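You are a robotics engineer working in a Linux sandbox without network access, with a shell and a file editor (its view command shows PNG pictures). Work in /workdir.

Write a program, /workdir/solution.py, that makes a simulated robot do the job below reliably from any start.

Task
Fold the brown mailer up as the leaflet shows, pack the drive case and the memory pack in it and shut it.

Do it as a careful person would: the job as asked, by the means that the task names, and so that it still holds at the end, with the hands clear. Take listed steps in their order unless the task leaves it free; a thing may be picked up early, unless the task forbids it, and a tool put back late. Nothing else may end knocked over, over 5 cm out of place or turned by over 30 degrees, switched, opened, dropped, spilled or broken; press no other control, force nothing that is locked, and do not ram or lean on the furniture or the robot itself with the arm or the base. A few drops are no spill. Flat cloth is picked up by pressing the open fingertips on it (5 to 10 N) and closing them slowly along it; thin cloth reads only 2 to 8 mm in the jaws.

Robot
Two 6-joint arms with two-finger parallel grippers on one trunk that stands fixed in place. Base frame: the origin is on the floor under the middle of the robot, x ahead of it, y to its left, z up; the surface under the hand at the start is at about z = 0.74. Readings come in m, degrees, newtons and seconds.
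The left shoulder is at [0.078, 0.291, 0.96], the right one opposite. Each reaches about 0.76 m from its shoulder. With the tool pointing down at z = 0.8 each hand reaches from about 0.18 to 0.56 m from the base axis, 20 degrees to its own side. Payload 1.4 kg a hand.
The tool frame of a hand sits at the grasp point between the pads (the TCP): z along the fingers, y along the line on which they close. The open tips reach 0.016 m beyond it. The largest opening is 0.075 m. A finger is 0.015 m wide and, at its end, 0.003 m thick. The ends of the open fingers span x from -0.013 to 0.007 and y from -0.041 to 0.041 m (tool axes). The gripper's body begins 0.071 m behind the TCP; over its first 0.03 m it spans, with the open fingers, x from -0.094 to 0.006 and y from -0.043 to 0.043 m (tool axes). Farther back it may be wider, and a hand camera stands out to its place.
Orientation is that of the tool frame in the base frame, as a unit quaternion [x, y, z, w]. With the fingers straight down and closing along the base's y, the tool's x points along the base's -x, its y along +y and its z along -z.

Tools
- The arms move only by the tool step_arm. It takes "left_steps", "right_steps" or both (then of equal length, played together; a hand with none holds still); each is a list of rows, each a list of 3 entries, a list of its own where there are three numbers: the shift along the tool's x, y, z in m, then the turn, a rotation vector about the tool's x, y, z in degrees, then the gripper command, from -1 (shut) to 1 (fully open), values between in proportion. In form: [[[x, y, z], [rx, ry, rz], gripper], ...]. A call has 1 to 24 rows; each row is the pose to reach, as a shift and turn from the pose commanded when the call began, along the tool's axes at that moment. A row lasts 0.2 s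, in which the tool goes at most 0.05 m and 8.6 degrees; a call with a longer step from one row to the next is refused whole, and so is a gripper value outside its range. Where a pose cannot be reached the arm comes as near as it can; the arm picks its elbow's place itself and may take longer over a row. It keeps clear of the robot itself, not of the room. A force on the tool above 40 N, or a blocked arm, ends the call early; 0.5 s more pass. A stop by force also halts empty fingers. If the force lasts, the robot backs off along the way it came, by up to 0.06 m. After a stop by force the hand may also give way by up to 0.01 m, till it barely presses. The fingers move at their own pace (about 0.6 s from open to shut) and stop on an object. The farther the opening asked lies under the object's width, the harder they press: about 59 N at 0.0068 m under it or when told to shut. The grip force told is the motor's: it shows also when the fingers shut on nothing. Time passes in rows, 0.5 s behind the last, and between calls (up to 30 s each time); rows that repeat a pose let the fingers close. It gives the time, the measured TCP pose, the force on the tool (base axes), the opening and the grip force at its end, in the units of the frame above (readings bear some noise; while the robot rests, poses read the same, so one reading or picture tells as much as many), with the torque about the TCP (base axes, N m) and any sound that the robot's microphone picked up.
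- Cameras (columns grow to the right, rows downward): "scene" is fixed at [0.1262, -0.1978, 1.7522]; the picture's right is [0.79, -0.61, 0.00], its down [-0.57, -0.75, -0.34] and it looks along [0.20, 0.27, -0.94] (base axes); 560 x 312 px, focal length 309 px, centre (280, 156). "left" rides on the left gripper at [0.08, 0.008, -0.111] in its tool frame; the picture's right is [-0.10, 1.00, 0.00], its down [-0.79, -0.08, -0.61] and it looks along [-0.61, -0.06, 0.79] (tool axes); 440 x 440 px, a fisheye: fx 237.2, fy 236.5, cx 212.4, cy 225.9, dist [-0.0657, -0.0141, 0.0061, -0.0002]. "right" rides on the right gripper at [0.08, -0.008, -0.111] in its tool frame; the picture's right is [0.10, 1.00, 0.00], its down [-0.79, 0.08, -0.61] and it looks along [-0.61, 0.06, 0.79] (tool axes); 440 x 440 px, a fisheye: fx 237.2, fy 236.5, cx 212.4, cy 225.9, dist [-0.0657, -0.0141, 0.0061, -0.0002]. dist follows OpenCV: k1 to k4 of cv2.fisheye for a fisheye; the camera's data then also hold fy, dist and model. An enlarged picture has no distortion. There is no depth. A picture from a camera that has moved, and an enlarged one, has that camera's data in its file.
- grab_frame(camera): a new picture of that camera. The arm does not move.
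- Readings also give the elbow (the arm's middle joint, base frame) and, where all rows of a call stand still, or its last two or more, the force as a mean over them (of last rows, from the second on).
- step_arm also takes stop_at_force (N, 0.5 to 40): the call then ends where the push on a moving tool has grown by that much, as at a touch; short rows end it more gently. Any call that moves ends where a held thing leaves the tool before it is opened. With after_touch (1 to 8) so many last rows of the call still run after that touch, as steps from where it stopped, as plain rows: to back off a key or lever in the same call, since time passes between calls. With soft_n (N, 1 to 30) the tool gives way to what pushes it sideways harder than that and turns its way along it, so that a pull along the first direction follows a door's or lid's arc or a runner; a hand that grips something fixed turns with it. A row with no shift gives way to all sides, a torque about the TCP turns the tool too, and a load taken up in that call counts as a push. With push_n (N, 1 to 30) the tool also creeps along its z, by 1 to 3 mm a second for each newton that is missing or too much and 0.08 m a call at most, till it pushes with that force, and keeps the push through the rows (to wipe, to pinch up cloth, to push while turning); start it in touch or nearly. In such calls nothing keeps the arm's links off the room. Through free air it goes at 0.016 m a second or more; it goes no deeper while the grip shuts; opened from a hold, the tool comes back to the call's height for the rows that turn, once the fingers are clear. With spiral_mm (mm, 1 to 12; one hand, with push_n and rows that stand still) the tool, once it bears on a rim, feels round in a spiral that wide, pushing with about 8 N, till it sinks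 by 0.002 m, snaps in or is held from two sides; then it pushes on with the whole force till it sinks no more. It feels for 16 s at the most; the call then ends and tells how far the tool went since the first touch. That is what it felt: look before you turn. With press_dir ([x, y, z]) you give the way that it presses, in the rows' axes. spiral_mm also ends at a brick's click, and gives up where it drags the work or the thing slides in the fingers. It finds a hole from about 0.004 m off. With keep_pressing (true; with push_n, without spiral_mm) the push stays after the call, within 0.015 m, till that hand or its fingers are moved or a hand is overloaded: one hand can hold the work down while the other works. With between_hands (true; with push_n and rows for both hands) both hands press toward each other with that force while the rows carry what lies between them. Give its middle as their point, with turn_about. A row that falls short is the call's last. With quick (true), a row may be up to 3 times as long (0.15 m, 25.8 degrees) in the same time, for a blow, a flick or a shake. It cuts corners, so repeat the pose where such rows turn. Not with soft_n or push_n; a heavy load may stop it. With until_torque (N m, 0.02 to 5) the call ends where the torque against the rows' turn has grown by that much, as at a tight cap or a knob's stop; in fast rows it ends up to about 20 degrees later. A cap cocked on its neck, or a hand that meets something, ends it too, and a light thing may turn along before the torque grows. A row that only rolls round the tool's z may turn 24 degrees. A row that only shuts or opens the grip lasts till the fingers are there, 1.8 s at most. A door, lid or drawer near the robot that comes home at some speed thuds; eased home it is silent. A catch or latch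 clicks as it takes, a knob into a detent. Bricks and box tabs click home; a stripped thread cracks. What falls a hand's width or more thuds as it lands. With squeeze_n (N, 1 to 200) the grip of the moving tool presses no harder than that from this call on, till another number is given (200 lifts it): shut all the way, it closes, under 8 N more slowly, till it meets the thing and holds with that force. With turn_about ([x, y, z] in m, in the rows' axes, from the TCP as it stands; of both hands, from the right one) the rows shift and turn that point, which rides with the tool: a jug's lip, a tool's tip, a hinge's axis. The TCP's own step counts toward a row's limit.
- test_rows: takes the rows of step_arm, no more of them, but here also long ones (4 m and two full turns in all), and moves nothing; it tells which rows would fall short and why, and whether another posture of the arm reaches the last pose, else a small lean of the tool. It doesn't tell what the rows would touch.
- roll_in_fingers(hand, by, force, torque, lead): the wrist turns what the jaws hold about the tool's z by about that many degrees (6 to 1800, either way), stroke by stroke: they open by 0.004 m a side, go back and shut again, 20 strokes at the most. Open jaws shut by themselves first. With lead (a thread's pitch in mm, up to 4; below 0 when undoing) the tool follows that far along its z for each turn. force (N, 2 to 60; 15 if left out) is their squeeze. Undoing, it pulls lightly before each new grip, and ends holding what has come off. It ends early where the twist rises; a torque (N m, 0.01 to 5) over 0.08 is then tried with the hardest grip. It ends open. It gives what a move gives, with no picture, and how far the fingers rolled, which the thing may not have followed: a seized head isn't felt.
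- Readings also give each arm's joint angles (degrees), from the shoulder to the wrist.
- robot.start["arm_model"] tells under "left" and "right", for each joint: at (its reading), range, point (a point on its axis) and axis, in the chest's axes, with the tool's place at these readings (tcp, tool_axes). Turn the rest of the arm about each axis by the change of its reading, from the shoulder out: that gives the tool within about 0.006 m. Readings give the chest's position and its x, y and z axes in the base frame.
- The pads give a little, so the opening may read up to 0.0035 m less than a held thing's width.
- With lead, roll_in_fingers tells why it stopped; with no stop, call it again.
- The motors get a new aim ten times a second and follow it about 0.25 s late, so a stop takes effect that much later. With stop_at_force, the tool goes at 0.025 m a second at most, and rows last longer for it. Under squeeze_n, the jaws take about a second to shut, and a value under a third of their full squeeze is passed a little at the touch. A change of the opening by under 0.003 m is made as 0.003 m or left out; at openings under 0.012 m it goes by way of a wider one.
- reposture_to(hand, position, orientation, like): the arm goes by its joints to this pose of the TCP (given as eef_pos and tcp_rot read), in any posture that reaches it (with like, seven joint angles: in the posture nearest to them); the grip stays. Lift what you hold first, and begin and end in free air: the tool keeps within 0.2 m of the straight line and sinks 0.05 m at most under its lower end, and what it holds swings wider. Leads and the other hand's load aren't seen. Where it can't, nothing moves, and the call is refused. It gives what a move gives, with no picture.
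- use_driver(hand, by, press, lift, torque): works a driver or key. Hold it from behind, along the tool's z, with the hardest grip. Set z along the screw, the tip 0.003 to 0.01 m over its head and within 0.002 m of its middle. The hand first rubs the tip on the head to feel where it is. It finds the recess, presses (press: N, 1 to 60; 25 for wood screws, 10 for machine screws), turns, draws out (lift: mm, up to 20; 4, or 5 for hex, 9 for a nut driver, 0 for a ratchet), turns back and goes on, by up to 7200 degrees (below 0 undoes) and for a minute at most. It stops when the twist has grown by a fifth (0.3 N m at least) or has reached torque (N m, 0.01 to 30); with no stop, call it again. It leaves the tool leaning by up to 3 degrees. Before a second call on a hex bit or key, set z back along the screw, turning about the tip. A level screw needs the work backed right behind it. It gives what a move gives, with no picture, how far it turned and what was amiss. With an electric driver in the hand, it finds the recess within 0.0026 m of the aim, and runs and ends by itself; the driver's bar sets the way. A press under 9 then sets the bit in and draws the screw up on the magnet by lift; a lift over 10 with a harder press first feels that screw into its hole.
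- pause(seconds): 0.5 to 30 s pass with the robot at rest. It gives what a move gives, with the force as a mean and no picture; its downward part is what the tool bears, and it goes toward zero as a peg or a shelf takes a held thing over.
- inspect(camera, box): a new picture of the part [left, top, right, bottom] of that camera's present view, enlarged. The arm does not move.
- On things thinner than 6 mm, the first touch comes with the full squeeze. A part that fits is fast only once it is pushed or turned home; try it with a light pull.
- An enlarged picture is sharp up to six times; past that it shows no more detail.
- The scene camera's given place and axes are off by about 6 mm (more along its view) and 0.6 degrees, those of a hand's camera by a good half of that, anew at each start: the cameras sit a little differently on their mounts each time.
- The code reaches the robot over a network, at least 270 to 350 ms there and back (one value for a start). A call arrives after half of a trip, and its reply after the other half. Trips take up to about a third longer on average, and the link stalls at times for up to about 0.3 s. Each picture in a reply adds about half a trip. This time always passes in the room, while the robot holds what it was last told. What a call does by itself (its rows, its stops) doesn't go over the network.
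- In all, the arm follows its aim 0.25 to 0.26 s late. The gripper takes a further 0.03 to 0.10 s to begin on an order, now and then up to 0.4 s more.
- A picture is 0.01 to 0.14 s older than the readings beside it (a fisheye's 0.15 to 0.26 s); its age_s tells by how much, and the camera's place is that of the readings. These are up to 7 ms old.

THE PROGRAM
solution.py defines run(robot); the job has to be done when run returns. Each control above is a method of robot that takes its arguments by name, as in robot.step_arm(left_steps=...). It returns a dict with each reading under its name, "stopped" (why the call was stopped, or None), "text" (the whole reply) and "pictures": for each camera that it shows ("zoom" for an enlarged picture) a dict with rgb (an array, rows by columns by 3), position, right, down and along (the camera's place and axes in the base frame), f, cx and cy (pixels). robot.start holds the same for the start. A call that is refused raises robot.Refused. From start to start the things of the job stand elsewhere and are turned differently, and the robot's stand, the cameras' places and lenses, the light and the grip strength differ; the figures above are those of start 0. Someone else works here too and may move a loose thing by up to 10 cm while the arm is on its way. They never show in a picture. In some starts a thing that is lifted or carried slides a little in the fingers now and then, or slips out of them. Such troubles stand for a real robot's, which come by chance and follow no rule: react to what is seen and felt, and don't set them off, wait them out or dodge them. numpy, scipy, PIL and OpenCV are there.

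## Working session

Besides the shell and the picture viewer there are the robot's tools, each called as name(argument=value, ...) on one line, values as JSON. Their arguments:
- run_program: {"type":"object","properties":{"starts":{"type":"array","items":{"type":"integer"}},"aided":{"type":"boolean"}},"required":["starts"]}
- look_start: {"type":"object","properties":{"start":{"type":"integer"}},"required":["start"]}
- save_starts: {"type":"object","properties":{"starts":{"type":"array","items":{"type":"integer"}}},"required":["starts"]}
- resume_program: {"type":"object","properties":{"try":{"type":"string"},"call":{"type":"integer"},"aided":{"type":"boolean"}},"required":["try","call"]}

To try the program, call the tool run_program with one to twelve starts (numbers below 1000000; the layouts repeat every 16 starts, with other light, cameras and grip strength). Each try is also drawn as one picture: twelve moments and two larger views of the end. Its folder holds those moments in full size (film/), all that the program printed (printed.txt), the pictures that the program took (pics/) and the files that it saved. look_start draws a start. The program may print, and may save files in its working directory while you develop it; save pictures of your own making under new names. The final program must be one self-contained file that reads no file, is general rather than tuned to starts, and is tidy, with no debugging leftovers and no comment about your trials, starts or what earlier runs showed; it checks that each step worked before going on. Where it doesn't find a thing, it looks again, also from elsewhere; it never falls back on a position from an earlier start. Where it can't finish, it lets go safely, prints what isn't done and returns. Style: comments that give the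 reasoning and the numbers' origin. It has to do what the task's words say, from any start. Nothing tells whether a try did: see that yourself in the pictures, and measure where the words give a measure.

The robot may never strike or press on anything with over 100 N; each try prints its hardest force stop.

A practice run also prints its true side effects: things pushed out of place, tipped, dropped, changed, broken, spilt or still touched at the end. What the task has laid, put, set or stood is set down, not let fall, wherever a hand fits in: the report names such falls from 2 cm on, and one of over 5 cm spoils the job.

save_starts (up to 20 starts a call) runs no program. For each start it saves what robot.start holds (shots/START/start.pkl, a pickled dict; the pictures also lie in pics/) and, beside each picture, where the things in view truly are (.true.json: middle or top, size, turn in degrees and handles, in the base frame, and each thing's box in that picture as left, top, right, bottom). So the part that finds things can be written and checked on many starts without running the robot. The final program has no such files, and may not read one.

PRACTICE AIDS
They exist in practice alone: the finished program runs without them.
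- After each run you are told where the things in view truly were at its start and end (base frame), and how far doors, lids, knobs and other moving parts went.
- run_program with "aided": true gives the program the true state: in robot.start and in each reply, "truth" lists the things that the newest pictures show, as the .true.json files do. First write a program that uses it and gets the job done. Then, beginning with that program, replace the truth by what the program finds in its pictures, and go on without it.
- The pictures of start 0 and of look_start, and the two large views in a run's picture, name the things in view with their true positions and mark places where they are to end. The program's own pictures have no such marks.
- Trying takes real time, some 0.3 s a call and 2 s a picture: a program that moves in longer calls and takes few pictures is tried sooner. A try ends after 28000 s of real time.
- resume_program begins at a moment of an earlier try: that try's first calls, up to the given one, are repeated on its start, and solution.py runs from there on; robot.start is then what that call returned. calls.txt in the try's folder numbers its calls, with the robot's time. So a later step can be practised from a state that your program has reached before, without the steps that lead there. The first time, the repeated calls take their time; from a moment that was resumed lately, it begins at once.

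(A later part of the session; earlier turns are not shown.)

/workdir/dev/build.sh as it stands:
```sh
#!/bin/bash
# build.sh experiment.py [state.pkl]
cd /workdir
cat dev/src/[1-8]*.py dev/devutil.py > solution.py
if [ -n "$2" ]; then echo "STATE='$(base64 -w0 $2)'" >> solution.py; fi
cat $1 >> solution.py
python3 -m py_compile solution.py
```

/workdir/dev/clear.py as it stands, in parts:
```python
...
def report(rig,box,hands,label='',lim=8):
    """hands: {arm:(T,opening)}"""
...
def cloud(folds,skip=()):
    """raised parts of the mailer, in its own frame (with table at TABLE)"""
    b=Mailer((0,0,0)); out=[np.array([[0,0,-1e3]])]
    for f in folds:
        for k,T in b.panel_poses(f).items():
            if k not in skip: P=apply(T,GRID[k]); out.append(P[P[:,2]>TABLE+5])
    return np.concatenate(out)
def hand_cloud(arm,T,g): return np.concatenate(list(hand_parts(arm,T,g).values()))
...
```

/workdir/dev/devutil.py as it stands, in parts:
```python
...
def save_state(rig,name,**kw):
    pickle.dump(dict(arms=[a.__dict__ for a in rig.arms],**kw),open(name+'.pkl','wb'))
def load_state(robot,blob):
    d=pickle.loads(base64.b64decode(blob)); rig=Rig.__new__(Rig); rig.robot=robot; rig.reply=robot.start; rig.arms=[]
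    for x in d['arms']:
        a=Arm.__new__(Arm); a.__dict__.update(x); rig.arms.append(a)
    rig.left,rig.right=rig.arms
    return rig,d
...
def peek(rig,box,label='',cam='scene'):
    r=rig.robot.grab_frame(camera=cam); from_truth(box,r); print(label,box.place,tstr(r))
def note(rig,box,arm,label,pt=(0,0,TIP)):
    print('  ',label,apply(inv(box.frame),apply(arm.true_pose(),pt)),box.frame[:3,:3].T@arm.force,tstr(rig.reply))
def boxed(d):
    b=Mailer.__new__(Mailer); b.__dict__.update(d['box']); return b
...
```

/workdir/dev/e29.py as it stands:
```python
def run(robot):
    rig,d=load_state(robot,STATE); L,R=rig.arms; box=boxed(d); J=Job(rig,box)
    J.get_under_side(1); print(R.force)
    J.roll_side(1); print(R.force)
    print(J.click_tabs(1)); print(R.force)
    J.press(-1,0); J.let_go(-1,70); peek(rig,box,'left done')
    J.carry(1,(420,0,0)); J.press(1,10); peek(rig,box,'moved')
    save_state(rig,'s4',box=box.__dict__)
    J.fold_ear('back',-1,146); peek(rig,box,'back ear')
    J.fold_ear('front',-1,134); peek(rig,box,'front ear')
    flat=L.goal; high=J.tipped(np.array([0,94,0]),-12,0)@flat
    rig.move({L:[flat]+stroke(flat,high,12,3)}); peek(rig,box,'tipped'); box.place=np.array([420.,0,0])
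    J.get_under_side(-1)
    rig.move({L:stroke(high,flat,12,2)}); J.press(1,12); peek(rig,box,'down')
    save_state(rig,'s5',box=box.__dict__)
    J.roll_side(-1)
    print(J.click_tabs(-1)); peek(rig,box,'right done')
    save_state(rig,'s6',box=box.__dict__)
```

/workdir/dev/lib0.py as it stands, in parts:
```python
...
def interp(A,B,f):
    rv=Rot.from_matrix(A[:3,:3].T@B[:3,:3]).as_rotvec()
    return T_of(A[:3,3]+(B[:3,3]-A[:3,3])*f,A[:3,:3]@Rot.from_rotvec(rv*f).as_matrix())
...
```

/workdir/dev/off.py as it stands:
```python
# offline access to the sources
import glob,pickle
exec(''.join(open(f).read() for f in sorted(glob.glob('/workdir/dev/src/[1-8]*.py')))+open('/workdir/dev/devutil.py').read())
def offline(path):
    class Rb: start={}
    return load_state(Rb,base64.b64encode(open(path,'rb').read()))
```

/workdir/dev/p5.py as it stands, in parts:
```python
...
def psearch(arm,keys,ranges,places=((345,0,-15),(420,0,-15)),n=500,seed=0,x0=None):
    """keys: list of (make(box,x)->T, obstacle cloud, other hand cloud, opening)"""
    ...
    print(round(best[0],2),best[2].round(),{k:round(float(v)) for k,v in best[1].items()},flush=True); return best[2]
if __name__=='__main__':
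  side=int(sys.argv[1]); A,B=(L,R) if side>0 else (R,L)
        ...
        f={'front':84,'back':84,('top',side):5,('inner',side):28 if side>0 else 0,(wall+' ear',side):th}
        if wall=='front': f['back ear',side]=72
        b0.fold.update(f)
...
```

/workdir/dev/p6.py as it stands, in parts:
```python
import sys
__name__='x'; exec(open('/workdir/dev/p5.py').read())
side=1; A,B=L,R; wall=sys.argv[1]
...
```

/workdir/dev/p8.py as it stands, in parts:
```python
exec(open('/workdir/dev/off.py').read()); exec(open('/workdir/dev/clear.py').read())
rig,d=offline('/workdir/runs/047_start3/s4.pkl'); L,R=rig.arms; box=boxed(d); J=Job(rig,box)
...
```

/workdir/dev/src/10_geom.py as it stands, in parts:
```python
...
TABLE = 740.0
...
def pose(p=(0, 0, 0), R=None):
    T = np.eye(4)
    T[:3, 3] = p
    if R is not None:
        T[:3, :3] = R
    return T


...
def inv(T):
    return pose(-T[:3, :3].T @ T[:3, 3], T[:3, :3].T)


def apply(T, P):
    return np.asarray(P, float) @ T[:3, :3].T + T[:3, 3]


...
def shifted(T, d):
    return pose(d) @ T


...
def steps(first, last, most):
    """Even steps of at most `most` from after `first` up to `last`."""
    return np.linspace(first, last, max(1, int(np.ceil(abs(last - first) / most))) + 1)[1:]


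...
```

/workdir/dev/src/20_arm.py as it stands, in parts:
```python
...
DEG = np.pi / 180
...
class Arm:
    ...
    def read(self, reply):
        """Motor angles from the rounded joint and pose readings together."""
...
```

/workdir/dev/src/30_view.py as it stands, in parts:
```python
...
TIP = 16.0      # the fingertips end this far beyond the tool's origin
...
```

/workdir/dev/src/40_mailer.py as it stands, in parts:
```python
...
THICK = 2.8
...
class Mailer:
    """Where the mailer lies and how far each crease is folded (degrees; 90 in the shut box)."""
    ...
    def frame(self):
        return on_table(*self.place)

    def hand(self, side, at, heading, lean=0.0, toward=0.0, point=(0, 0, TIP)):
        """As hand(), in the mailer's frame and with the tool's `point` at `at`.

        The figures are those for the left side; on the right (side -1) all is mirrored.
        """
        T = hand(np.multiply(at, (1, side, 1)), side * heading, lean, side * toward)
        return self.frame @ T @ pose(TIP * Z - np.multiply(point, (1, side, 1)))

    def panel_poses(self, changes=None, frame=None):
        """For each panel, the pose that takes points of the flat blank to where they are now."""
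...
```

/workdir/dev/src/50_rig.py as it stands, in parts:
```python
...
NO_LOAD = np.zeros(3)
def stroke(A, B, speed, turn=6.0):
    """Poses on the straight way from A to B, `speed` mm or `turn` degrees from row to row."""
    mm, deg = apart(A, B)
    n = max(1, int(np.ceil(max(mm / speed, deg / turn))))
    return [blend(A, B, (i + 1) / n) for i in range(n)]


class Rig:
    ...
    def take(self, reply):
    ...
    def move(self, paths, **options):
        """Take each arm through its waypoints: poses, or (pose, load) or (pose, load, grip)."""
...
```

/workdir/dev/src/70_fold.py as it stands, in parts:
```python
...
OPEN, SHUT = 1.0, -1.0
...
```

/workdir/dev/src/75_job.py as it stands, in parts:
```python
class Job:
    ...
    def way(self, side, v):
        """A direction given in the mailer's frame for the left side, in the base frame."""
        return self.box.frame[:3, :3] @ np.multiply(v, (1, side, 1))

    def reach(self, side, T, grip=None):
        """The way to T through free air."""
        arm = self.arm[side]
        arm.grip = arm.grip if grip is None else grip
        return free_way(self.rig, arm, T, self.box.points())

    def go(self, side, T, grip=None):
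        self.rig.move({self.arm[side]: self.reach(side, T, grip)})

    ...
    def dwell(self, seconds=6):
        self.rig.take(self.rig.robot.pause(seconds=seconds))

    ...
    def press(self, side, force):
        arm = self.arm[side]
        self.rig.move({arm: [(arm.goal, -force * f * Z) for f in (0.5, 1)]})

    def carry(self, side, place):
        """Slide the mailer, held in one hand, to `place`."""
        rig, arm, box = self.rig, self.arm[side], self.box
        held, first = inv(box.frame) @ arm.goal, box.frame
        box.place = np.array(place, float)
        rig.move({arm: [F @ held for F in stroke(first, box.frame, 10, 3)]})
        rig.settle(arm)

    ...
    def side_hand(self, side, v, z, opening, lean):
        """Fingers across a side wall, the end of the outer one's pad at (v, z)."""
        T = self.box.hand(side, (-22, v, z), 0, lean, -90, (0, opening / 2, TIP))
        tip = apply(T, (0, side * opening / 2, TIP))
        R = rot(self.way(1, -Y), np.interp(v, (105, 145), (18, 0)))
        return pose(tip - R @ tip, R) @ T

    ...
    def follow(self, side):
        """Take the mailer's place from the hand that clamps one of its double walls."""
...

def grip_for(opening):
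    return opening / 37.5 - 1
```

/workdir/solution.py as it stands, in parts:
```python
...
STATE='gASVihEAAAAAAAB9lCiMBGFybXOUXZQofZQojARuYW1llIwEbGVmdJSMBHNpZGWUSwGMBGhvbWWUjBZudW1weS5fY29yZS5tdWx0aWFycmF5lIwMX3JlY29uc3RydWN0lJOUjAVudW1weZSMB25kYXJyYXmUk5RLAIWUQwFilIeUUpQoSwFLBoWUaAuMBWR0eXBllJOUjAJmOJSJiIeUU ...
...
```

```bash
cd /workdir
tail -1 runs/054_start3/calls.txt
cat > dev/p9.py <<'E'
exec(open('/workdir/dev/p5.py').read().split("if __name__")[0])
rig,d=offline('/workdir/runs/054_start3/s6.pkl'); L,R=rig.arms; box=boxed(d); J=Job(rig,box)
base={(k,s):90 for k in ('outer','top','inner','front ear','back ear') for s in (1,-1)}; base.update(front=90,back=89)
box.fold.update(base)
for hd,lean in ((-90,60),(-90,75),(90,45),(90,60),(90,75)):
    report(rig,box,{R:(box.hand(-1,(55.5,62,102),hd,lean,-90),3)},f'{hd} {lean}')
b0=Mailer((0,0,0)); b0.fold.update(base)
H=hand_cloud(R,b0.hand(-1,(55.5,62,102),-90,65,-90),3)
keys=[]
for th in (0,45,90,130,170):
    f=dict(base,flap=th); b0.fold.update(f)
    at=apply(b0.panel_poses(None,np.eye(4))['flap'],(219.5+42,30,-4))
    O=cloud([f]); O=O[np.linalg.norm(O-at-(0,0,TABLE),axis=1)>22]
    keys.append((lambda b,x,at=at,k=th/170:b.hand(1,at,*(x[:3]+k*x[3:])),O,H,0))
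for seed in (0,1,2):
    psearch(L,keys,[(-120,70),(10,85),(-150,-30),(-70,70),(-30,30),(-70,70)],places=((400,0,0),(440,0,0)),n=500,seed=seed)
E
python3 dev/p9.py
```

```text
184 433.2 s grab_frame
-90 60 | R q=[14, 40, 92, 24, 33, -63] tip(lid:0) fing(lid:0,flap:0,wingR:0) body(wingR:6)
-90 75 | R q=[11, 42, 101, 2, 18, -55] tip(lid:0) fing(lid:0,wingR:0) body(wingR:8)
90 45 | R q=[11, 45, 91, 32, 46, 105] tip(lid:0) fing(lid:0,wingR:0)
90 60 | R q=[9, 49, 95, 21, 31, 106] tip(lid:0) fing(lid:0,wingR:0) body(wingR:5)
90 75 | R q=[8, 55, 99, 0, 17, 116] tip(lid:0) fing(lid:0,wingR:0)
1.42 [ 13.  20. -30.  20.  30.  37.] {'card': 20, 'table': 99, 'hand': 74, 'joint': 20, 'base': 115}
1.25 [-37.  71. -30.  67. -14.  58.] {'card': 17, 'table': 99, 'hand': 46, 'joint': 33, 'base': 85}
1.42 [  4.  23. -30. -70.  30. -11.] {'card': 20, 'table': 99, 'hand': 78, 'joint': 24, 'base': 149}
```

```bash
cd /workdir; python3 - <<'E'
s=open('dev/src/75_job.py').read()
s=s.replace('''

def grip_for(''','''
    def seat_ridge(self, side):
        """Let go of a clicked side and press on its ridge, which takes the tabs all the way in."""
        rig, arm = self.rig, self.arm[side]
        T = self.side_hand(side, 89.5, 64, 0, 0)
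        over = shifted(T, 24 * Z)
        rig.move({arm: [(arm.goal, NO_LOAD, grip_for(26))] * 3 + stroke(arm.goal, over, 18)
                  + [(over, NO_LOAD, SHUT)] * 3 + stroke(over, T, 6)
                  + [(T, -f * Z) for f in (4, 8, 12, 16, 16, 16, 10, 4, 0)] + stroke(T, over, 12)})

    def pinch_lid(self, side):
        """Take the upright lid by one wing, with the fingertips reaching past the wing's crease."""
        rig, arm = self.rig, self.arm[side]
        T = self.box.hand(side, (57, 66, 98), -90, 70, -90)
        before, arm.grip = shifted(T, self.way(side, (0, 85, 20))), grip_for(44)
        rig.move({arm: self.reach(side, before) + stroke(before, T, 15) + [(T, NO_LOAD, SHUT)] * 6})

    def panel_push(self, side, panel, spot, deg, clear, force):
        """Shut fingers `clear` mm off the outside of the flap or a wing that is folded by `deg`."""
        P = self.box.panel_poses({panel: deg}, np.eye(4))[panel]
        at = apply(P, (spot[0], side * spot[1], -3 - clear)) * (1, side, 1)
        if panel == "flap":
            toward = np.interp(deg, (0, 170), (-106, -58))
            T = self.box.hand(side, at, toward, 55, toward)
        else:
            toward = np.interp(deg, (0, 118), (-102, -56))
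            T = self.box.hand(side, at, toward + 88, 50, toward)
        return T, force * self.box.frame[:3, :3] @ P[:3, 2]

    def fold_flap(self, side, top):
        rig, arm, holder = self.rig, self.arm[side], self.arm[-side]

        def push(deg, clear=0.0, force=4.0):
            return self.panel_push(side, "flap", (262, 25), deg, clear, force)

        first = push(0, 16)[0]
        before, held = shifted(first, self.way(side, (5, 25, 35))), holder.goal
        rig.move({arm: self.reach(side, before, SHUT) + stroke(before, first, 15) + [push(0, 6, 0)]})
        for aa in (steps(0,45,9),steps(45,90,9),steps(90,135,9),steps(135,top,9)):
            path = [push(a) for a in aa]
            rig.move({arm: path, holder: [(held, -load * (1, 1, 0) - 5 * Z) for _, load in path]})
            note(rig,self.box,arm,aa[-1])
        self.dwell(6); note(rig,self.box,arm,'dwelt')
        path = [push(a, 0, 0) for a in steps(top, 85, 12)]
        last = path[-1][0]
        rig.move({arm: path + stroke(last, shifted(last, self.way(side, (0, 30, 40))), 20),
                  holder: [(held, -5 * Z)]})

    def fold_wing(self, side, top):
        rig, arm = self.rig, self.arm[side]

        def push(deg, clear=0.0, force=2.5):
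            return self.panel_push(side, ("wing", side), (152, 116), deg, clear + 2, force)

        first = push(0, 14)[0]
        before = shifted(first, self.way(side, (0, 45, 30)))
        rig.move({arm: self.reach(side, before, SHUT) + stroke(before, first, 15)})
        for aa in (steps(0,45,9),steps(45,90,9),steps(90,top,9)):
            rig.move({arm: [push(a) for a in aa]}); note(rig,self.box,arm,aa[-1])
        self.dwell(4); note(rig,self.box,arm,'dwelt')
        path = [push(a, 0, 0) for a in steps(top, 55, 12)]
        last = path[-1][0]
        rig.move({arm: path + stroke(last, shifted(last, self.way(side, (0, 55, 30))), 20)})


def grip_for(''')
open('dev/src/75_job.py','w').write(s)
E
cat > dev/p9.py <<'E'
exec(open('/workdir/dev/off.py').read()); exec(open('/workdir/dev/clear.py').read())
rig,d=offline('/workdir/runs/054_start3/s6.pkl'); L,R=rig.arms; box=boxed(d); J=Job(rig,box)
base={(k,s):90 for k in ('outer','top','inner','front ear','back ear') for s in (1,-1)}; base.update(front=90,back=88)
box.fold.update(base)
H=box.hand(-1,(57,66,98),-90,70,-90)
for a in (0,45,90,135,170):
    box.fold['flap']=a
    report(rig,box,{R:(H,3),L:(J.panel_push(1,'flap',(262,25),a,0,0)[0],0)},f'flap {a}')
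box.fold['flap']=112
for a in (0,45,90,120):
    box.fold['wing',1]=a
    report(rig,box,{L:(J.panel_push(1,('wing',1),(152,116),a,2,0)[0],0)},f'wing {a}')
box.fold['wing',1]=68
H=box.hand(1, (-54.5, 57, 40), -90, 31, -90)
report(rig,box,{L:(H,56)},'front')
for a in (0,45,90,120):
    box.fold['wing',-1]=a
    report(rig,box,{L:(H,3),R:(J.panel_push(-1,('wing',-1),(152,116),a,2,0)[0],0)},f'wing {a}')
box.fold['wing',-1]=68
for a in (0,10,20,30,45,60):
    box.fold['lid']=a; report(rig,box,{L:(H,3)},f'lid {a}')
E
python3 dev/p9.py
```

```text
flap 0 | R q=[11, 42, 97, 12, 23, -61] tip(lid:0) fing(lid:0,wingR:0) | L q=[18, 52, 42, 80, 34, -85] tip(flap:0) fing(flap:1) | hands 117 links 191
flap 45 | R q=[11, 42, 97, 12, 23, -61] tip(lid:0) fing(lid:0,wingR:0) | L q=[20, 29, 84, 42, 38, -61] tip(flap:0) fing(flap:1) | hands 117 links 192
flap 90 | R q=[11, 42, 97, 12, 23, -61] tip(lid:0) fing(lid:0,wingR:0) | L q=[22, 19, 107, 14, 45, -41] tip(flap:0) fing(flap:3) | hands 114 links 196
flap 135 | R q=[11, 42, 97, 12, 23, -61] tip(lid:0) fing(lid:0,wingR:0) | L q=[24, 19, 117, -5, 55, -27] tip(flap:0) fing(flap:4) | hands 100 links 198
flap 170 | R q=[11, 42, 97, 12, 23, -61] tip(lid:0) fing(lid:0,flap:0,wingR:0) | L q=[25, 22, 118, -13, 64, -18] tip(flap:0) fing(lid:7,flap:3) | hands 90 links 187
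wing 0 | L q=[6, 64, 50, 71, 40, -10] tip(wingL:0) fing(wingL:0)
wing 45 | L q=[5, 41, 92, 31, 41, 16] tip(wingL:0) fing(wingL:3)
wing 90 | L q=[9, 29, 117, -1, 49, 44] tip(wingL:1) fing(wingL:7)
wing 120 | L q=[14, 25, 125, -15, 59, 59]
front | L q=[30, 28, 116, 16, 63, -54] fing(flap:3,topL:6,innerL:6,wingL:5)
wing 0 | L q=[30, 28, 116, 16, 63, -54] tip(front:0) fing(front:0,topL:6,innerL:6) | R q=[7, 69, 40, 76, 40, -10] tip(wingR:0) fing(wingR:0) | hands 159 links 221
wing 45 | L q=[30, 28, 116, 16, 63, -54] tip(front:0) fing(front:0,topL:6,innerL:6) | R q=[7, 43, 89, 32, 42, 17] tip(wingR:0) fing(wingR:3) | hands 140 links 208
wing 90 | L q=[30, 28, 116, 16, 63, -54] tip(front:0) fing(front:0,topL:6,innerL:6) | R q=[11, 30, 114, 0, 50, 44] tip(wingR:1) fing(wingR:7) | hands 114 links 179
wing 120 | L q=[30, 28, 116, 16, 63, -54] tip(front:0) fing(front:0,topL:6,innerL:6) | R q=[15, 27, 122, -13, 60, 59] | hands 100 links 156
lid 0 | L q=[30, 28, 116, 16, 63, -54] tip(front:0) fing(front:0,topL:6,innerL:6)
lid 10 | L q=[30, 28, 116, 16, 63, -54] tip(front:0) fing(front:0,topL:6,innerL:6) body(flap:2,wingL:4)
lid 20 | L q=[30, 28, 116, 16, 63, -54] tip(front:0) fing(front:0,flap:5,topL:6,innerL:6) body(flap:0,wingL:0)
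lid 30 | L q=[30, 28, 116, 16, 63, -54] tip(front:0) fing(front:0,flap:1,topL:6,innerL:6,wingL:0) body(flap:0,wingL:0)
lid 45 | L q=[30, 28, 116, 16, 63, -54] tip(front:0) fing(front:0,lid:7,flap:0,topL:6,innerL:6,wingL:0) body(lid:0,flap:0,wingL:0)
lid 60 | L q=[30, 28, 116, 16, 63, -54] tip(front:0) fing(front:0,lid:0,flap:0,topL:6,innerL:6,wingL:0) body(lid:6)
```

```bash
cd /workdir; python3 - <<'E'
s=open('dev/src/75_job.py').read()
a=s.index('    def panel_push('); b=s.index('    def fold_wing(')
s=s[:a]+'''    def flap_hand(self, deg, r, clear=0.0):
        """The open left hand, its near finger on the outside of the flap, the far one behind the lid."""
        P = self.box.panel_poses({"flap": deg}, np.eye(4))["flap"]
        opening = 12 + r * np.sin(max(deg, 90) * DEG)
        T = self.box.hand(1, apply(P, (219.5 + r, 25, -clear)), -90, 32, -90, (0, -opening / 2, TIP))
        return T, self.box.frame[:3, :3] @ P[:3, 2], grip_for(opening)

    def fold_flap(self):
        rig, left, right = self.rig, self.rig.left, self.rig.right
        first, _, left.grip = self.flap_hand(0, 40, 20)
        before, held = shifted(first, self.way(1, (0, 20, 35))), right.goal
        rig.move({left: self.reach(1, before) + stroke(before, first, 15) + [self.flap_hand(0, 40, 11)[0]]})
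        for aa in (steps(0,45,9),steps(45,90,9),steps(90,120,9),steps(120,150,9)):
            path = [self.flap_hand(a, 40, np.interp(a, (0, 90, 130), (5, 3, 0))) for a in aa]
            rig.move({left: [(T, 3.5 * n, grip) for T, n, grip in path],
                      right: [(held, -3.5 * n * (1, 1, 0) - 5 * Z) for _, n, _ in path]})
            note(rig,self.box,left,aa[-1])

    def clamp_flap(self):
        rig, left = self.rig, self.rig.left
        at = apply(self.box.panel_poses(None, np.eye(4))["lid"], (219.5 - 36, 25, 2 * THICK))
        T = self.box.hand(1, at, -90, 32, -90)
        rig.move({left: [(P, NO_LOAD, SHUT) for P in stroke(left.goal, T, 4) + [T] * 4]}, squeeze_n=25)
        note(rig,self.box,left,f'clamp {left.opening}')

    def wing_push(self, side, deg, clear=0.0, force=2.5):
        P = self.box.panel_poses({("wing", side): deg}, np.eye(4))["wing", side]
        at = apply(P, (152, side * 116, -5 - clear)) * (1, side, 1)
        toward = np.interp(deg, (0, 118), (-102, -56))
        return self.box.hand(side, at, toward + 88, 50, toward), force * self.box.frame[:3, :3] @ P[:3, 2]

    def lid_push(self, deg, clear=0.0, force=0.0):
        P = self.box.panel_poses({"lid": deg}, np.eye(4))["lid"]
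        at = apply(P, (203, -35, -5 - clear)) * (1, -1, 1)
        toward = np.interp(deg, (30, 80), (-100, -85))
        return self.box.hand(-1, at, toward + 90, 50, toward), force * self.box.frame[:3, :3] @ P[:3, 2]

'''+s[b:]
s=s.replace('''return self.panel_push(side, ("wing", side), (152, 116), deg, clear + 2, force)''','''return self.wing_push(side, deg, clear, force)''')
open('dev/src/75_job.py','w').write(s)
E
cat > dev/p9.py <<'E'
exec(open('/workdir/dev/off.py').read()); exec(open('/workdir/dev/clear.py').read())
rig,d=offline('/workdir/runs/054_start3/s6.pkl'); L,R=rig.arms; box=boxed(d); J=Job(rig,box)
base={(k,s):90 for k in ('outer','top','inner','front ear','back ear') for s in (1,-1)}; base.update(front=90,back=88)
box.fold.update(base); box.fold['wing',1]=68
H=box.hand(-1,(57,66,98),-90,70,-90)
T,_,g=J.flap_hand(0,40,20); report(rig,box,{L:(shifted(T,J.way(1,(0,20,35))),52)},'before')
for a in (0,45,90,120,150):
    box.fold['flap']=a; T,_,g=J.flap_hand(a,40,np.interp(a, (0, 90, 130), (5, 3, 0)))
    report(rig,box,{R:(H,3),L:(T,37.5*(g+1))},f'flap {a}')
box.fold['flap']=172
H=box.hand(1,apply(box.panel_poses(None, np.eye(4))["lid"], (219.5 - 36, 25, 2 * THICK)), -90, 32, -90)
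for a in (0,45,90,120):
    box.fold['wing',-1]=a
    report(rig,box,{L:(H,9),R:(J.wing_push(-1,a)[0],0)},f'wing {a}')
box.fold['wing',-1]=68; P0=box.panel_poses()['lid']
for a in (0,20,35,45,55):
    box.fold['lid']=a; T=box.panel_poses()['lid']@inv(P0)@H; report(rig,box,{L:(T,9),R:(J.lid_push(a)[0],0)},f'lid {a}')
    report(rig,box,{L:(T@pose(-55*Z),50)},f'   out')
box.fold['flap']=110
for a in (70,90):
    box.fold['lid']=a; report(rig,box,{R:(J.lid_push(a)[0],0)},f'lid {a}')
E
python3 dev/p9.py
```

```text
before | L q=[22, 59, 13, 87, 60, -62] MISS 26
flap 0 | R q=[11, 42, 97, 12, 23, -61] tip(lid:0) fing(lid:0,wingR:0) | L q=[24, 59, 20, 83, 61, -60] tip(flap:1) fing(flap:0) | hands 114 links 175
flap 45 | R q=[11, 42, 97, 12, 23, -61] tip(lid:0) fing(lid:0,wingR:0) | L q=[26, 43, 52, 67, 61, -58] tip(flap:0) fing(flap:5) | hands 112 links 173
flap 90 | R q=[11, 42, 97, 12, 23, -61] tip(lid:0) fing(lid:0,wingR:0) | L q=[27, 38, 67, 56, 61, -57] tip(flap:0) fing(flap:8) | hands 101 links 166
flap 120 | R q=[11, 42, 97, 12, 23, -61] tip(lid:0) fing(lid:0,wingR:0) | L q=[27, 39, 71, 52, 61, -57] tip(flap:0) fing(flap:5) | hands 90 links 159
flap 150 | R q=[11, 42, 97, 12, 23, -61] tip(lid:0) fing(lid:0,flap:6,wingR:0) | L q=[27, 41, 71, 50, 61, -58] tip(flap:0) fing(flap:3) | hands 82 links 154
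wing 0 | L q=[27, 41, 71, 49, 61, -58] tip(lid:0,flap:2) fing(lid:0,flap:0) | R q=[7, 69, 40, 76, 40, -10] tip(wingR:0) fing(wingR:0) | hands 133 links 181
wing 45 | L q=[27, 41, 71, 49, 61, -58] tip(lid:0,flap:2) fing(lid:0,flap:0) | R q=[7, 43, 89, 32, 42, 17] tip(wingR:0) fing(wingR:3) | hands 134 links 185
wing 90 | L q=[27, 41, 71, 49, 61, -58] tip(lid:0,flap:2) fing(lid:0,flap:0) | R q=[11, 30, 114, 0, 50, 44] tip(wingR:1) fing(wingR:7) | hands 111 links 166
wing 120 | L q=[27, 41, 71, 49, 61, -58] tip(lid:0,flap:2) fing(lid:0,flap:0) | R q=[15, 27, 122, -13, 60, 59] | hands 92 links 145
lid 0 | L q=[26, 43, 68, 52, 60, -58] tip(lid:0,flap:2) fing(lid:0,flap:0) | R q=[16, 67, 32, 73, 40, 9] tip(lid:0,flap:0) fing(lid:0,flap:0) | hands 48 links 104
   out | L q=[23, 39, 63, 62, 60, -62]
lid 20 | L q=[32, 24, 104, 17, 72, -56] tip(lid:0,flap:2) fing(lid:0,flap:0) | R q=[17, 54, 57, 60, 40, 10] tip(lid:0,flap:1) fing(lid:2,flap:3) | hands 49 links 117
   out | L q=[29, 15, 105, 25, 70, -59]
lid 35 | L q=[37, 17, 124, -8, 82, -58] tip(lid:0,flap:2) fing(lid:0,flap:0) | R q=[17, 47, 72, 49, 41, 13] tip(lid:0,flap:1) fing(lid:3,flap:4) | hands 49 links 129
   out | L q=[36, 4, 128, 0, 81, -59]
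lid 45 | L q=[41, 17, 135, -26, 89, -60] tip(lid:0,flap:2) fing(lid:0,flap:0) | R q=[18, 42, 83, 39, 41, 18] tip(lid:0,flap:1) fing(lid:3,flap:5) | hands 49 links 137
   out | L q=[40, 2, 142, -19, 89, -60]
lid 55 | L q=[44, 22, 143, -47, 96, -64] tip(lid:0,flap:2) fing(lid:0,flap:0) | R q=[18, 38, 92, 30, 42, 23] tip(lid:0,flap:1) fing(lid:4,flap:5) | hands 48 links 139
   out | L q=[46, 7, 153, -42, 97, -63]
lid 70 | R q=[19, 35, 104, 17, 44, 30] tip(lid:1) fing(lid:6)
lid 90 | R q=[19, 36, 111, 6, 45, 35] tip(lid:3)
```

```bash
cd /workdir; sed -i 's/-90, 32, -90/-90, 45, -90/g' dev/src/75_job.py dev/p9.py; sed -i 's/^box.fold.update(base);/box.place[:]=(400,0,0); box.fold.update(base);/' dev/p9.py; python3 dev/p9.py | cut -c1-170 | grep -v wing.[0-9]
cat > dev/e31.py <<'E'
def run(robot):
    rig,d=load_state(robot,STATE); L,R=rig.arms; box=boxed(d); J=Job(rig,box); rig.take(robot.start)
    J.seat_ridge(1); peek(rig,box,'seated')
    J.carry(-1,(400,0,0)); J.press(-1,8); J.follow(-1); peek(rig,box,'carried')
    save_state(rig,'s7',box=box.__dict__)
    J.fold_wing(1,115); peek(rig,box,'wing')
    J.press(-1,0); J.seat_ridge(-1); peek(rig,box,'seated')
    J.pinch_lid(-1); peek(rig,box,f'lid {R.opening}')
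    J.fold_flap(); peek(rig,box,'flap')
    T=R.goal; R.grip=grip_for(20); rig.move({R:[T]*3+stroke(T,shifted(T,J.way(-1,(0,90,20))),20)})
    J.clamp_flap(); peek(rig,box,'clamped')
    save_state(rig,'s8',box=box.__dict__)
    J.fold_wing(-1,115); peek(rig,box,'wing')
    H=inv(box.panel_poses()['lid'])@L.goal
    rig.move({L:[box.panel_poses({'lid':a})['lid']@H for a in steps(0,48,4)]}); peek(rig,box,'leant')
    a0=box.fold['lid']; first=J.lid_push(a0,25)[0]
    rig.move({R:J.reach(-1,first,SHUT)+[J.lid_push(a0,c)[0] for c in (18,10,4)]+[J.lid_push(a0,0,2)]})
    T=L.goal; L.grip=grip_for(40); rig.move({L:[T]*3+stroke(T,T@pose(-65*Z),15)},squeeze_n=200); peek(rig,box,'handed')
    J.go(1,box.hand(1,(-40,190,120),-60,30,-90))
    save_state(rig,'s9',box=box.__dict__)
    for a in steps(a0,92,8):
        rig.move({R:[J.lid_push(a-4,0,2.5),J.lid_push(a,0,2.5)]}); note(rig,box,R,a)
    for f in (5,8,12):
        rig.move({R:[J.lid_push(92,0,f)]*2}); note(rig,box,R,f)
    J.dwell(6)
    rig.move({R:[J.lid_push(92,0,f) for f in (8,4,0)]+[J.lid_push(a) for a in steps(92,45,6)]}); peek(rig,box,'free')
    J.dwell(10); peek(rig,box,'later')
E
dev/build.sh dev/e31.py runs/054_start3/s6.pkl
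```

```text
before | L q=[19, 44, 44, 70, 47, -63]
flap 0 | R q=[11, 37, 107, 7, 23, -60] tip(lid:0) fing(lid:0,wingR:0) | L q=[22, 39, 61, 56, 48, -59] tip(flap:1) fing(flap:0) | hands 117 links 191
flap 45 | R q=[11, 37, 107, 7, 23, -60] tip(lid:0) fing(lid:0,wingR:0) | L q=[24, 31, 76, 48, 49, -57] tip(flap:0) fing(flap:3) | hands 116 links 192
flap 90 | R q=[11, 37, 107, 7, 23, -60] tip(lid:0) fing(lid:0,wingR:0) | L q=[25, 29, 86, 40, 49, -56] tip(flap:0) fing(flap:5) | hands 109 links 191
flap 120 | R q=[11, 37, 107, 7, 23, -60] tip(lid:0) fing(lid:0,wingR:0) | L q=[25, 30, 89, 35, 49, -56] tip(flap:0) fing(flap:3) | hands 99 links 185
flap 150 | R q=[11, 37, 107, 7, 23, -60] tip(lid:0) fing(lid:0,flap:6,wingR:0) | L q=[24, 33, 89, 33, 49, -56] tip(flap:0) fing(flap:1) | hands 93 links 180
lid 0 | L q=[24, 34, 87, 35, 49, -56] tip(lid:0,flap:1) fing(lid:0,flap:0) | R q=[16, 54, 56, 61, 40, 10] tip(lid:0,flap:0) fing(lid:0,flap:0) | hands 55 links 127
   out | L q=[19, 30, 84, 46, 47, -63]
lid 20 | L q=[29, 19, 116, 3, 59, -57] tip(lid:0,flap:1) fing(lid:0,flap:0) | R q=[17, 46, 72, 52, 41, 11] tip(lid:0,flap:1) fing(lid:2,flap:3) | hands 55 links 139
   out | L q=[24, 10, 118, 13, 56, -61]
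lid 35 | L q=[34, 14, 134, -22, 68, -59] tip(lid:0,flap:1) fing(lid:0,flap:0) | R q=[17, 40, 84, 43, 41, 15] tip(lid:0,flap:1) fing(lid:3,flap:4) | hands 55 links 151
   out | L q=[30, 1, 139, -13, 64, -62]
lid 45 | L q=[37, 15, 144, -40, 74, -62] tip(lid:0,flap:1) fing(lid:0,flap:0) | R q=[18, 36, 94, 34, 42, 20] tip(lid:0,flap:1) fing(lid:3,flap:5) | hands 55 links 153
   out | L q=[34, 0, 151, -32, 71, -64]
lid 55 | L q=[41, 22, 151, -61, 80, -66] tip(lid:0,flap:1) fing(lid:0,flap:0) | R q=[18, 33, 102, 25, 43, 25] tip(lid:0,flap:1) fing(lid:4,flap:5) | hands 55 links 152
   out | L q=[38, 8, 161, -57, 78, -67]
lid 70 | R q=[19, 30, 112, 12, 44, 32] tip(lid:1) fing(lid:6)
lid 90 | R q=[19, 32, 119, 1, 46, 36] tip(lid:3)
```

resume_program(try="054_start3", call=184, aided=true)

```text
start 3: the program ran to its end; ended at 576 s after 63 calls; force stops 0; side effects: mailer front is still touched; mailer back is still touched; mailer right side is still touched; mailer right roll is still touched; mailer left roll is still touched; picture: runs/055_start3/film.png
truly, at the start (base frame, m): brown mailer middle [0.383, -0.011, 0.741], turned -83.0 degrees; drive case middle [0.408, 0.301, 0.748], turned -161.0 degrees; brown mailer inside top [0.387, -0.011, 0.743], turned -83.0 degrees; memory pack middle [0.384, -0.375, 0.748], turned -52.0 degrees; brown mailer right inner wall middle [0.408, -0.201, 0.741], turned to 0.0 degrees (shut 90.0, open 0.0); brown mailer right wall top middle [0.404, -0.168, 0.741], turned to 0.0 degrees (shut 90.0, open 0.0); brown mailer right front ear middle [0.316, -0.135, 0.741], turned to -0.0 degrees (shut 90.0, open 0.0); brown mailer right outer wall middle [0.4, -0.134, 0.741], turned to -0.0 degrees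 (shut 90.0, open 0.0); brown mailer left front ear middle [0.286, 0.091, 0.741], turned to -0.0 degrees (shut 90.0, open 0.0); brown mailer right back ear middle [0.481, -0.113, 0.741], turned to 0.0 degrees (shut 90.0, open 0.0); brown mailer left outer wall middle [0.367, 0.112, 0.741], turned to -0.0 degrees (shut 90.0, open 0.0); brown mailer left wall top middle [0.363, 0.145, 0.741], turned to 0.0 degrees (shut 90.0, open 0.0); brown mailer left inner wall middle [0.358, 0.178, 0.741], turned to 0.0 degrees (shut 90.0, open 0.0); brown mailer front wall middle [0.3, -0.022, 0.741], turned to 0.0 degrees (shut 90.0, open 0.0); brown mailer back wall middle [0.467, 0.0, 0.741], turned to -0.0 degrees (shut 90.0, open 0.0); brown mailer left back ear middle [0.451, 0.112, 0.741], turned to 0.0 degrees (shut 90.0, open 0.0)
truly, at the end (base frame, m): brown mailer middle [0.221, 0.016, 0.744], turned -90.0 degrees; drive case middle [0.408, 0.301, 0.748], turned -161.0 degrees; brown mailer inside top [0.224, 0.016, 0.746], turned -90.0 degrees; memory pack middle [0.384, -0.375, 0.748], turned -52.0 degrees; brown mailer right back ear middle [0.245, -0.074, 0.778], turned to 89.5 degrees (shut 90.0, open 0.0); brown mailer back wall middle [0.268, 0.016, 0.783], turned to 91.3 degrees (shut 90.0, open 0.0); brown mailer right inner wall middle [0.215, -0.07, 0.776], turned to 97.8 degrees (shut 90.0, open 0.0); brown mailer right wall top middle [0.211, -0.074, 0.806], turned to 81.5 degrees (shut 90.0, open 0.0); brown mailer right outer wall middle [0.216, -0.077, 0.775], turned to 89.6 degrees (shut 90.0, open 0.0); brown mailer lid middle [0.248, 0.017, 0.863], turned to 5.9 degrees (shut 90.0, open 0.0); brown mailer right lid wing middle [0.247, -0.087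, 0.864], turned to 1.3 degrees (shut 90.0, open 0.0); brown mailer right front ear middle [0.186, -0.074, 0.769], turned to 89.5 degrees (shut 90.0, open 0.0); brown mailer left lid wing middle [0.237, 0.118, 0.86], turned to 29.3 degrees (shut 90.0, open 0.0); brown mailer front wall middle [0.163, 0.016, 0.765], turned to 90.3 degrees (shut 90.0, open 0.0); brown mailer left wall top middle [0.211, 0.107, 0.804], turned to 81.3 degrees (shut 90.0, open 0.0); brown mailer left outer wall middle [0.216, 0.11, 0.774], turned to 89.6 degrees (shut 90.0, open 0.0)
truly, parts that move: brown mailer right inner wall turns from 90 (shut) to 0 (open) degrees: 0 at the start, 0 to 106.1 on the way, 97.8 at the end; brown mailer right wall top turns from 90 (shut) to 0 (open) degrees: 0 at the start, 0 to 99.6 on the way, 81.5 at the end; brown mailer right front ear turns from 90 (shut) to 0 (open) degrees: -0 at the start, -0 to 90.1 on the way, 89.5 at the end; brown mailer right outer wall turns from 90 (shut) to 0 (open) degrees: -0 at the start, -0 to 90.4 on the way, 89.6 at the end; brown mailer left front ear turns from 90 (shut) to 0 (open) degrees: -0 at the start, -0 to 89.9 on the way, 89.5 at the end; brown mailer right back ear turns from 90 (shut) to 0 (open) degrees: 0 at the start, 0 to 90.1 on the way, 89.5 at the end; brown mailer left outer wall turns from 90 (shut) to 0 (open) degrees: -0 at the start, -0 to 90.4 on the way, 89.6 at the end; brown mailer left wall top turns from 90 (shut) to 0 (open) degrees: 0 at the start, 0 to 81.4 on the way, 81.3 at the end
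98 wingR=1
   39.5 [-19.2 -37.9 130.2] [ 3.1 -0.8 -0.9] [224 18 743 y3 t4] back=91 lid=6 flap=10 outerL=90 topL=81 wingL=29 feR=90 beR=90 outerR=90 topR=82 innerR=98 wingR=1
   47.0 [-26.5 -38.5 121.7] [2.1 1.  0.7] [222 16 743 y0 t6] back=91 lid=6 flap=10 outerL=90 topL=81 wingL=29 feR=90 beR=90 outerR=90 topR=82 innerR=98 wingR=1
   54.5 [-32.  -39.5 112.6] [1.4 0.6 0.8] [222 16 745 y0 t11] back=91 lid=6 flap=10 outerL=90 topL=81 wingL=29 feR=90 beR=90 outerR=90 topR=82 innerR=98 wingR=1
   62.0 [-30.5 -39.4 104.6] [1.8 0.5 0.5] [223 16 745 y0 t12] back=91 lid=7 flap=10 outerL=90 topL=81 wingL=29 feR=90 beR=90 outerR=90 topR=82 innerR=98 wingR=1
   69.5 [-28.8 -37.9  96.3] [ 5.5  0.7 -0.7] [223 16 745 y0 t12] front=90 back=91 lid=8 flap=10 topL=81 wingL=29 feR=90 beR=90 outerR=90 topR=82 innerR=98 wingR=1
   77.0 [-25.9 -37.   88.7] [ 4.4 -1.1  3.3] [223 16 745 y0 t12] front=90 back=91 lid=8 flap=10 topL=81 wingL=29 feR=90 beR=90 outerR=90 topR=82 innerR=98 wingR=1
   84.5 [-22.2 -35.9  79.6] [ 2.4 -1.   1.9] [222 16 745 y0 t11] front=90 back=91 lid=7 flap=10 topL=81 wingL=29 feR=90 beR=90 outerR=90 topR=82 innerR=98 wingR=1
   92.0 [-20.5 -34.1  73.5] [ 1.9 -0.4  5.4] [221 16 744 y0 t10] front=90 back=91 lid=6 flap=10 topL=81 wingL=29 feR=90 beR=90 outerR=90 topR=82 innerR=98 wingR=1
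   5 [-20.7 -34.3  72.9] [ 3.8 -0.2  6.7] [221 16 744 y0 t10] front=90 back=91 lid=6 flap=10 topL=81 wingL=29 feR=90 beR=90 outerR=90 topR=82 innerR=98 wingR=1
   8 [-18.6 -45.2  53.8] [ 4.6 -0.   1.8] [221 16 744 y0 t10] front=90 back=91 lid=6 outerL=90 topL=81 wingL=29 feR=90 beR=90 outerR=90 topR=82 innerR=98 wingR=1
stopped: t by 0.016 m and 4.0 degrees)
right joints allow a turn about the tool's z of: [80.0, 0.0]
chest position: [0.0002, -0.0, 0.9599]
chest axes: [[1.0, 0.0, 0.0001], [0.0, 1.0, 0.0], [-0.0001, 0.0, 1.0]]
   12 [-18.3 -46.   52.3] [3.5 1.  2. ] [221 16 744 y0 t10] front=90 back=91 lid=6 outerL=90 topL=81 wingL=29 feR=90 beR=90 outerR=90 topR=82 innerR=98 wingR=1
stopped: t by 0.026 m and 6.0 degrees)
right joints allow a turn about the tool's z of: [80.0, 0.0]
chest position: [0.0003, -0.0, 0.9599]
chest axes: [[1.0, 0.0, 0.0001], [0.0, 1.0, 0.0], [-0.0001, 0.0, 1.0]]
free [210.7  17.    0.2] [221 16 744 y0 t10] front=90 back=91 lid=6 outerL=90 topL=81 wingL=29 feR=90 beR=90 outerR=90 topR=82 innerR=98 wingR=1
later [210.7  17.    0.2] [221 16 744 y0 t9] front=90 back=91 lid=6 outerL=90 topL=81 wingL=29 feR=90 beR=90 outerR=90 topR=82 innerR=98 wingR=1
```

```bash
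cd /workdir; cat > dev/pr.sh <<'E'
#!/bin/bash
# pr.sh [regex of truth items to drop] : last run's print, shortened
d=$(ls -dt /workdir/runs/*/ | head -1)
sed -E "s/ (${1:-xx})[LR]?=-?[0-9]+//g" $d/printed.txt | cut -c1-190
E
chmod +x dev/pr.sh; dev/pr.sh 'fe|be|outer|inner|front' | head -42
```

```text
seated [423.9   8.1   0.9] [434 6 741 y1 t0] back=89 topL=81 wingL=1 topR=81
follow [400.7   2.1  -0.5] -20.526394711256728
carried [409.2   2.   -0.7] [419 0 745 y-1 t2] topL=81 wingL=1 topR=81
   45.0 [ 30.4 111.   93.9] [ 4.3  3.8 -0.4] [418 0 745 y-1 t2] topL=81 wingL=17 topR=82
   90.0 [21.2 94.7 93.6] [ 0.8  4.4 -0.6] [420 -2 746 y-2 t2] topL=81 wingL=42 topR=82
   115.0 [18.8 77.4 93.1] [ 0.1  2.7 -0.9] [422 -4 745 y-4 t2] lid=-4 topL=81 wingL=65 topR=82
   dwelt [18.7 77.4 93.1] [-0.   1.9 -1.8] [422 -4 745 y-4 t2] lid=-4 topL=81 wingL=65 topR=82
wing [408.7  -0.3  -1.9] [419 -2 743 y-2 t1] back=89 lid=-1 topL=81 wingL=30 topR=82
stopped: ; short by 0.0 m and 4.0 degrees)
right joints allow a turn about the tool's z of: [80.0, -160.0]
chest position: [0.0003, -0.0, 0.9599]
chest axes: [[1.0, 0.0, 0.0], [0.0, 1.0, 0.0], [0.0, 0.0, 1.0]]
seated [407.9  -0.5  -1.7] [418 -2 741 y-2 t0] back=89 lid=-1 topL=81 wingL=30 topR=81
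lid 2.1 [394.   -2.4  -1.7] [404 -4 742 y-2 t0] back=90 topL=81 wingL=30 topR=81
   45.0 [ 66.6  30.  212.4] [5.3 0.5 4. ] [407 -5 742 y0 t0] back=90 lid=4 flap=14 topL=81 wingL=30 topR=81 wingR=2
   90.0 [ 65.8  29.3 196.3] [ 4.8 -0.6  5.4] [406 -5 742 y0 t0] back=90 lid=3 flap=22 topL=81 wingL=30 topR=81 wingR=3
   120.0 [ 72.2  28.9 175.3] [ 1.  -0.2  5.3] [406 -5 741 y0 t0] back=91 lid=2 flap=27 topL=81 wingL=30 topR=81 wingR=3
   150.0 [ 82.9  33.7 153.7] [1.2 1.1 0.5] [403 -4 742 y0 t0] back=91 flap=17 topL=81 wingL=30 topR=82 wingR=2
flap [393.1  -2.4   0.4] [403 -4 741 y0 t0] back=91 flap=17 topL=81 wingL=30 topR=82 wingR=2
   clamp 0.0 [ 50.5  28.4 137. ] [ 3.6 -1.5  0.5] [385 -9 741 y7 t0] back=91 lid=2 flap=11 topL=81 wingL=30 topR=82 wingR=1
clamped [374.8  -7.7   7.5] [385 -9 741 y7 t0] back=91 lid=2 flap=11 topL=81 wingL=30 topR=82 wingR=1
      way right 15 -inf [ -70 -150  220]
out of reach right 36 [ 471. -169.  881.] [  3.  71.  29.  87.  43. -26.]
out of reach right 19 [ 469. -158.  873.] [  4.  68.  35.  87.  42. -24.]
out of reach right 5 [ 468. -147.  866.] [  6.  67.  39.  87.  42. -22.]
   45.0 [   5.  -107.5   83. ] [ 2.3 -1.2 -1.2] [367 1 742 y0 t0] back=91 lid=1 flap=10 topL=81 wingL=30 topR=82 wingR=1
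   90.0 [ -2.9 -83.8  86.9] [ 2.5 -0.4 -0.5] [359 21 743 y-2 t1] back=91 lid=1 flap=10 topL=81 wingL=30 topR=82 wingR=1
   115.0 [  2.8 -71.   88.6] [ 1.7 -0.6 -1. ] [360 33 743 y-1 t1] back=91 lid=1 flap=10 topL=81 wingL=30 topR=82 wingR=1
   dwelt [  2.8 -71.   88.5] [ 0.8 -0.  -0.7] [360 33 743 y-1 t1] back=91 lid=1 flap=10 topL=81 wingL=30 topR=82 wingR=1
wing [348.8  35.2  -0.9] [359 34 741 y-1 t0] back=91 lid=1 flap=10 topL=81 wingL=30 topR=82 wingR=1
leant [294.9  32.8  17. ] [305 32 741 y17 t0] back=91 lid=17 flap=20 topL=81 wingL=30 topR=82 wingR=1
stopped: t_elbow: [0.2191, -0.2119, 1.1692]
left joints allow a turn about the tool's z of: [50.0, -180.0]
chest position: [0.0003, -0.0, 0.9599]
chest axes: [[1.0, 0.0, 0.0], [0.0, 1.0, 0.0], [0.0, 0.0, 1.0]]
handed [273.1  26.2   8.9] [283 25 742 y9 t0] back=91 lid=16 flap=14 topL=81 wingL=29 topR=82 wingR=1
   24.5 [  0.3 -36.8 142.2] [ 2.1 -0.   0.4] [233 21 741 y8 t0] back=91 lid=6 flap=10 topL=81 wingL=29 topR=82 wingR=1
   32.0 [ -9.1 -37.4 136.5] [ 2.  -0.  -0.3] [227 19 742 y5 t1] back=91 lid=6 flap=10 topL=81 wingL=29 topR=82 wingR=1
   39.5 [-19.2 -37.9 130.2] [ 3.1 -0.8 -0.9] [224 18 743 y3 t4] back=91 lid=6 flap=10 topL=81 wingL=29 topR=82 wingR=1
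   47.0 [-26.5 -38.5 121.7] [2.1 1.  0.7] [222 16 743 y0 t6] back=91 lid=6 flap=10 topL=81 wingL=29 topR=82 wingR=1
   54.5 [-32.  -39.5 112.6] [1.4 0.6 0.8] [222 16 745 y0 t11] back=91 lid=6 flap=10 topL=81 wingL=29 topR=82 wingR=1
   62.0 [-30.5 -39.4 104.6] [1.8 0.5 0.5] [223 16 745 y0 t12] back=91 lid=7 flap=10 topL=81 wingL=29 topR=82 wingR=1
```

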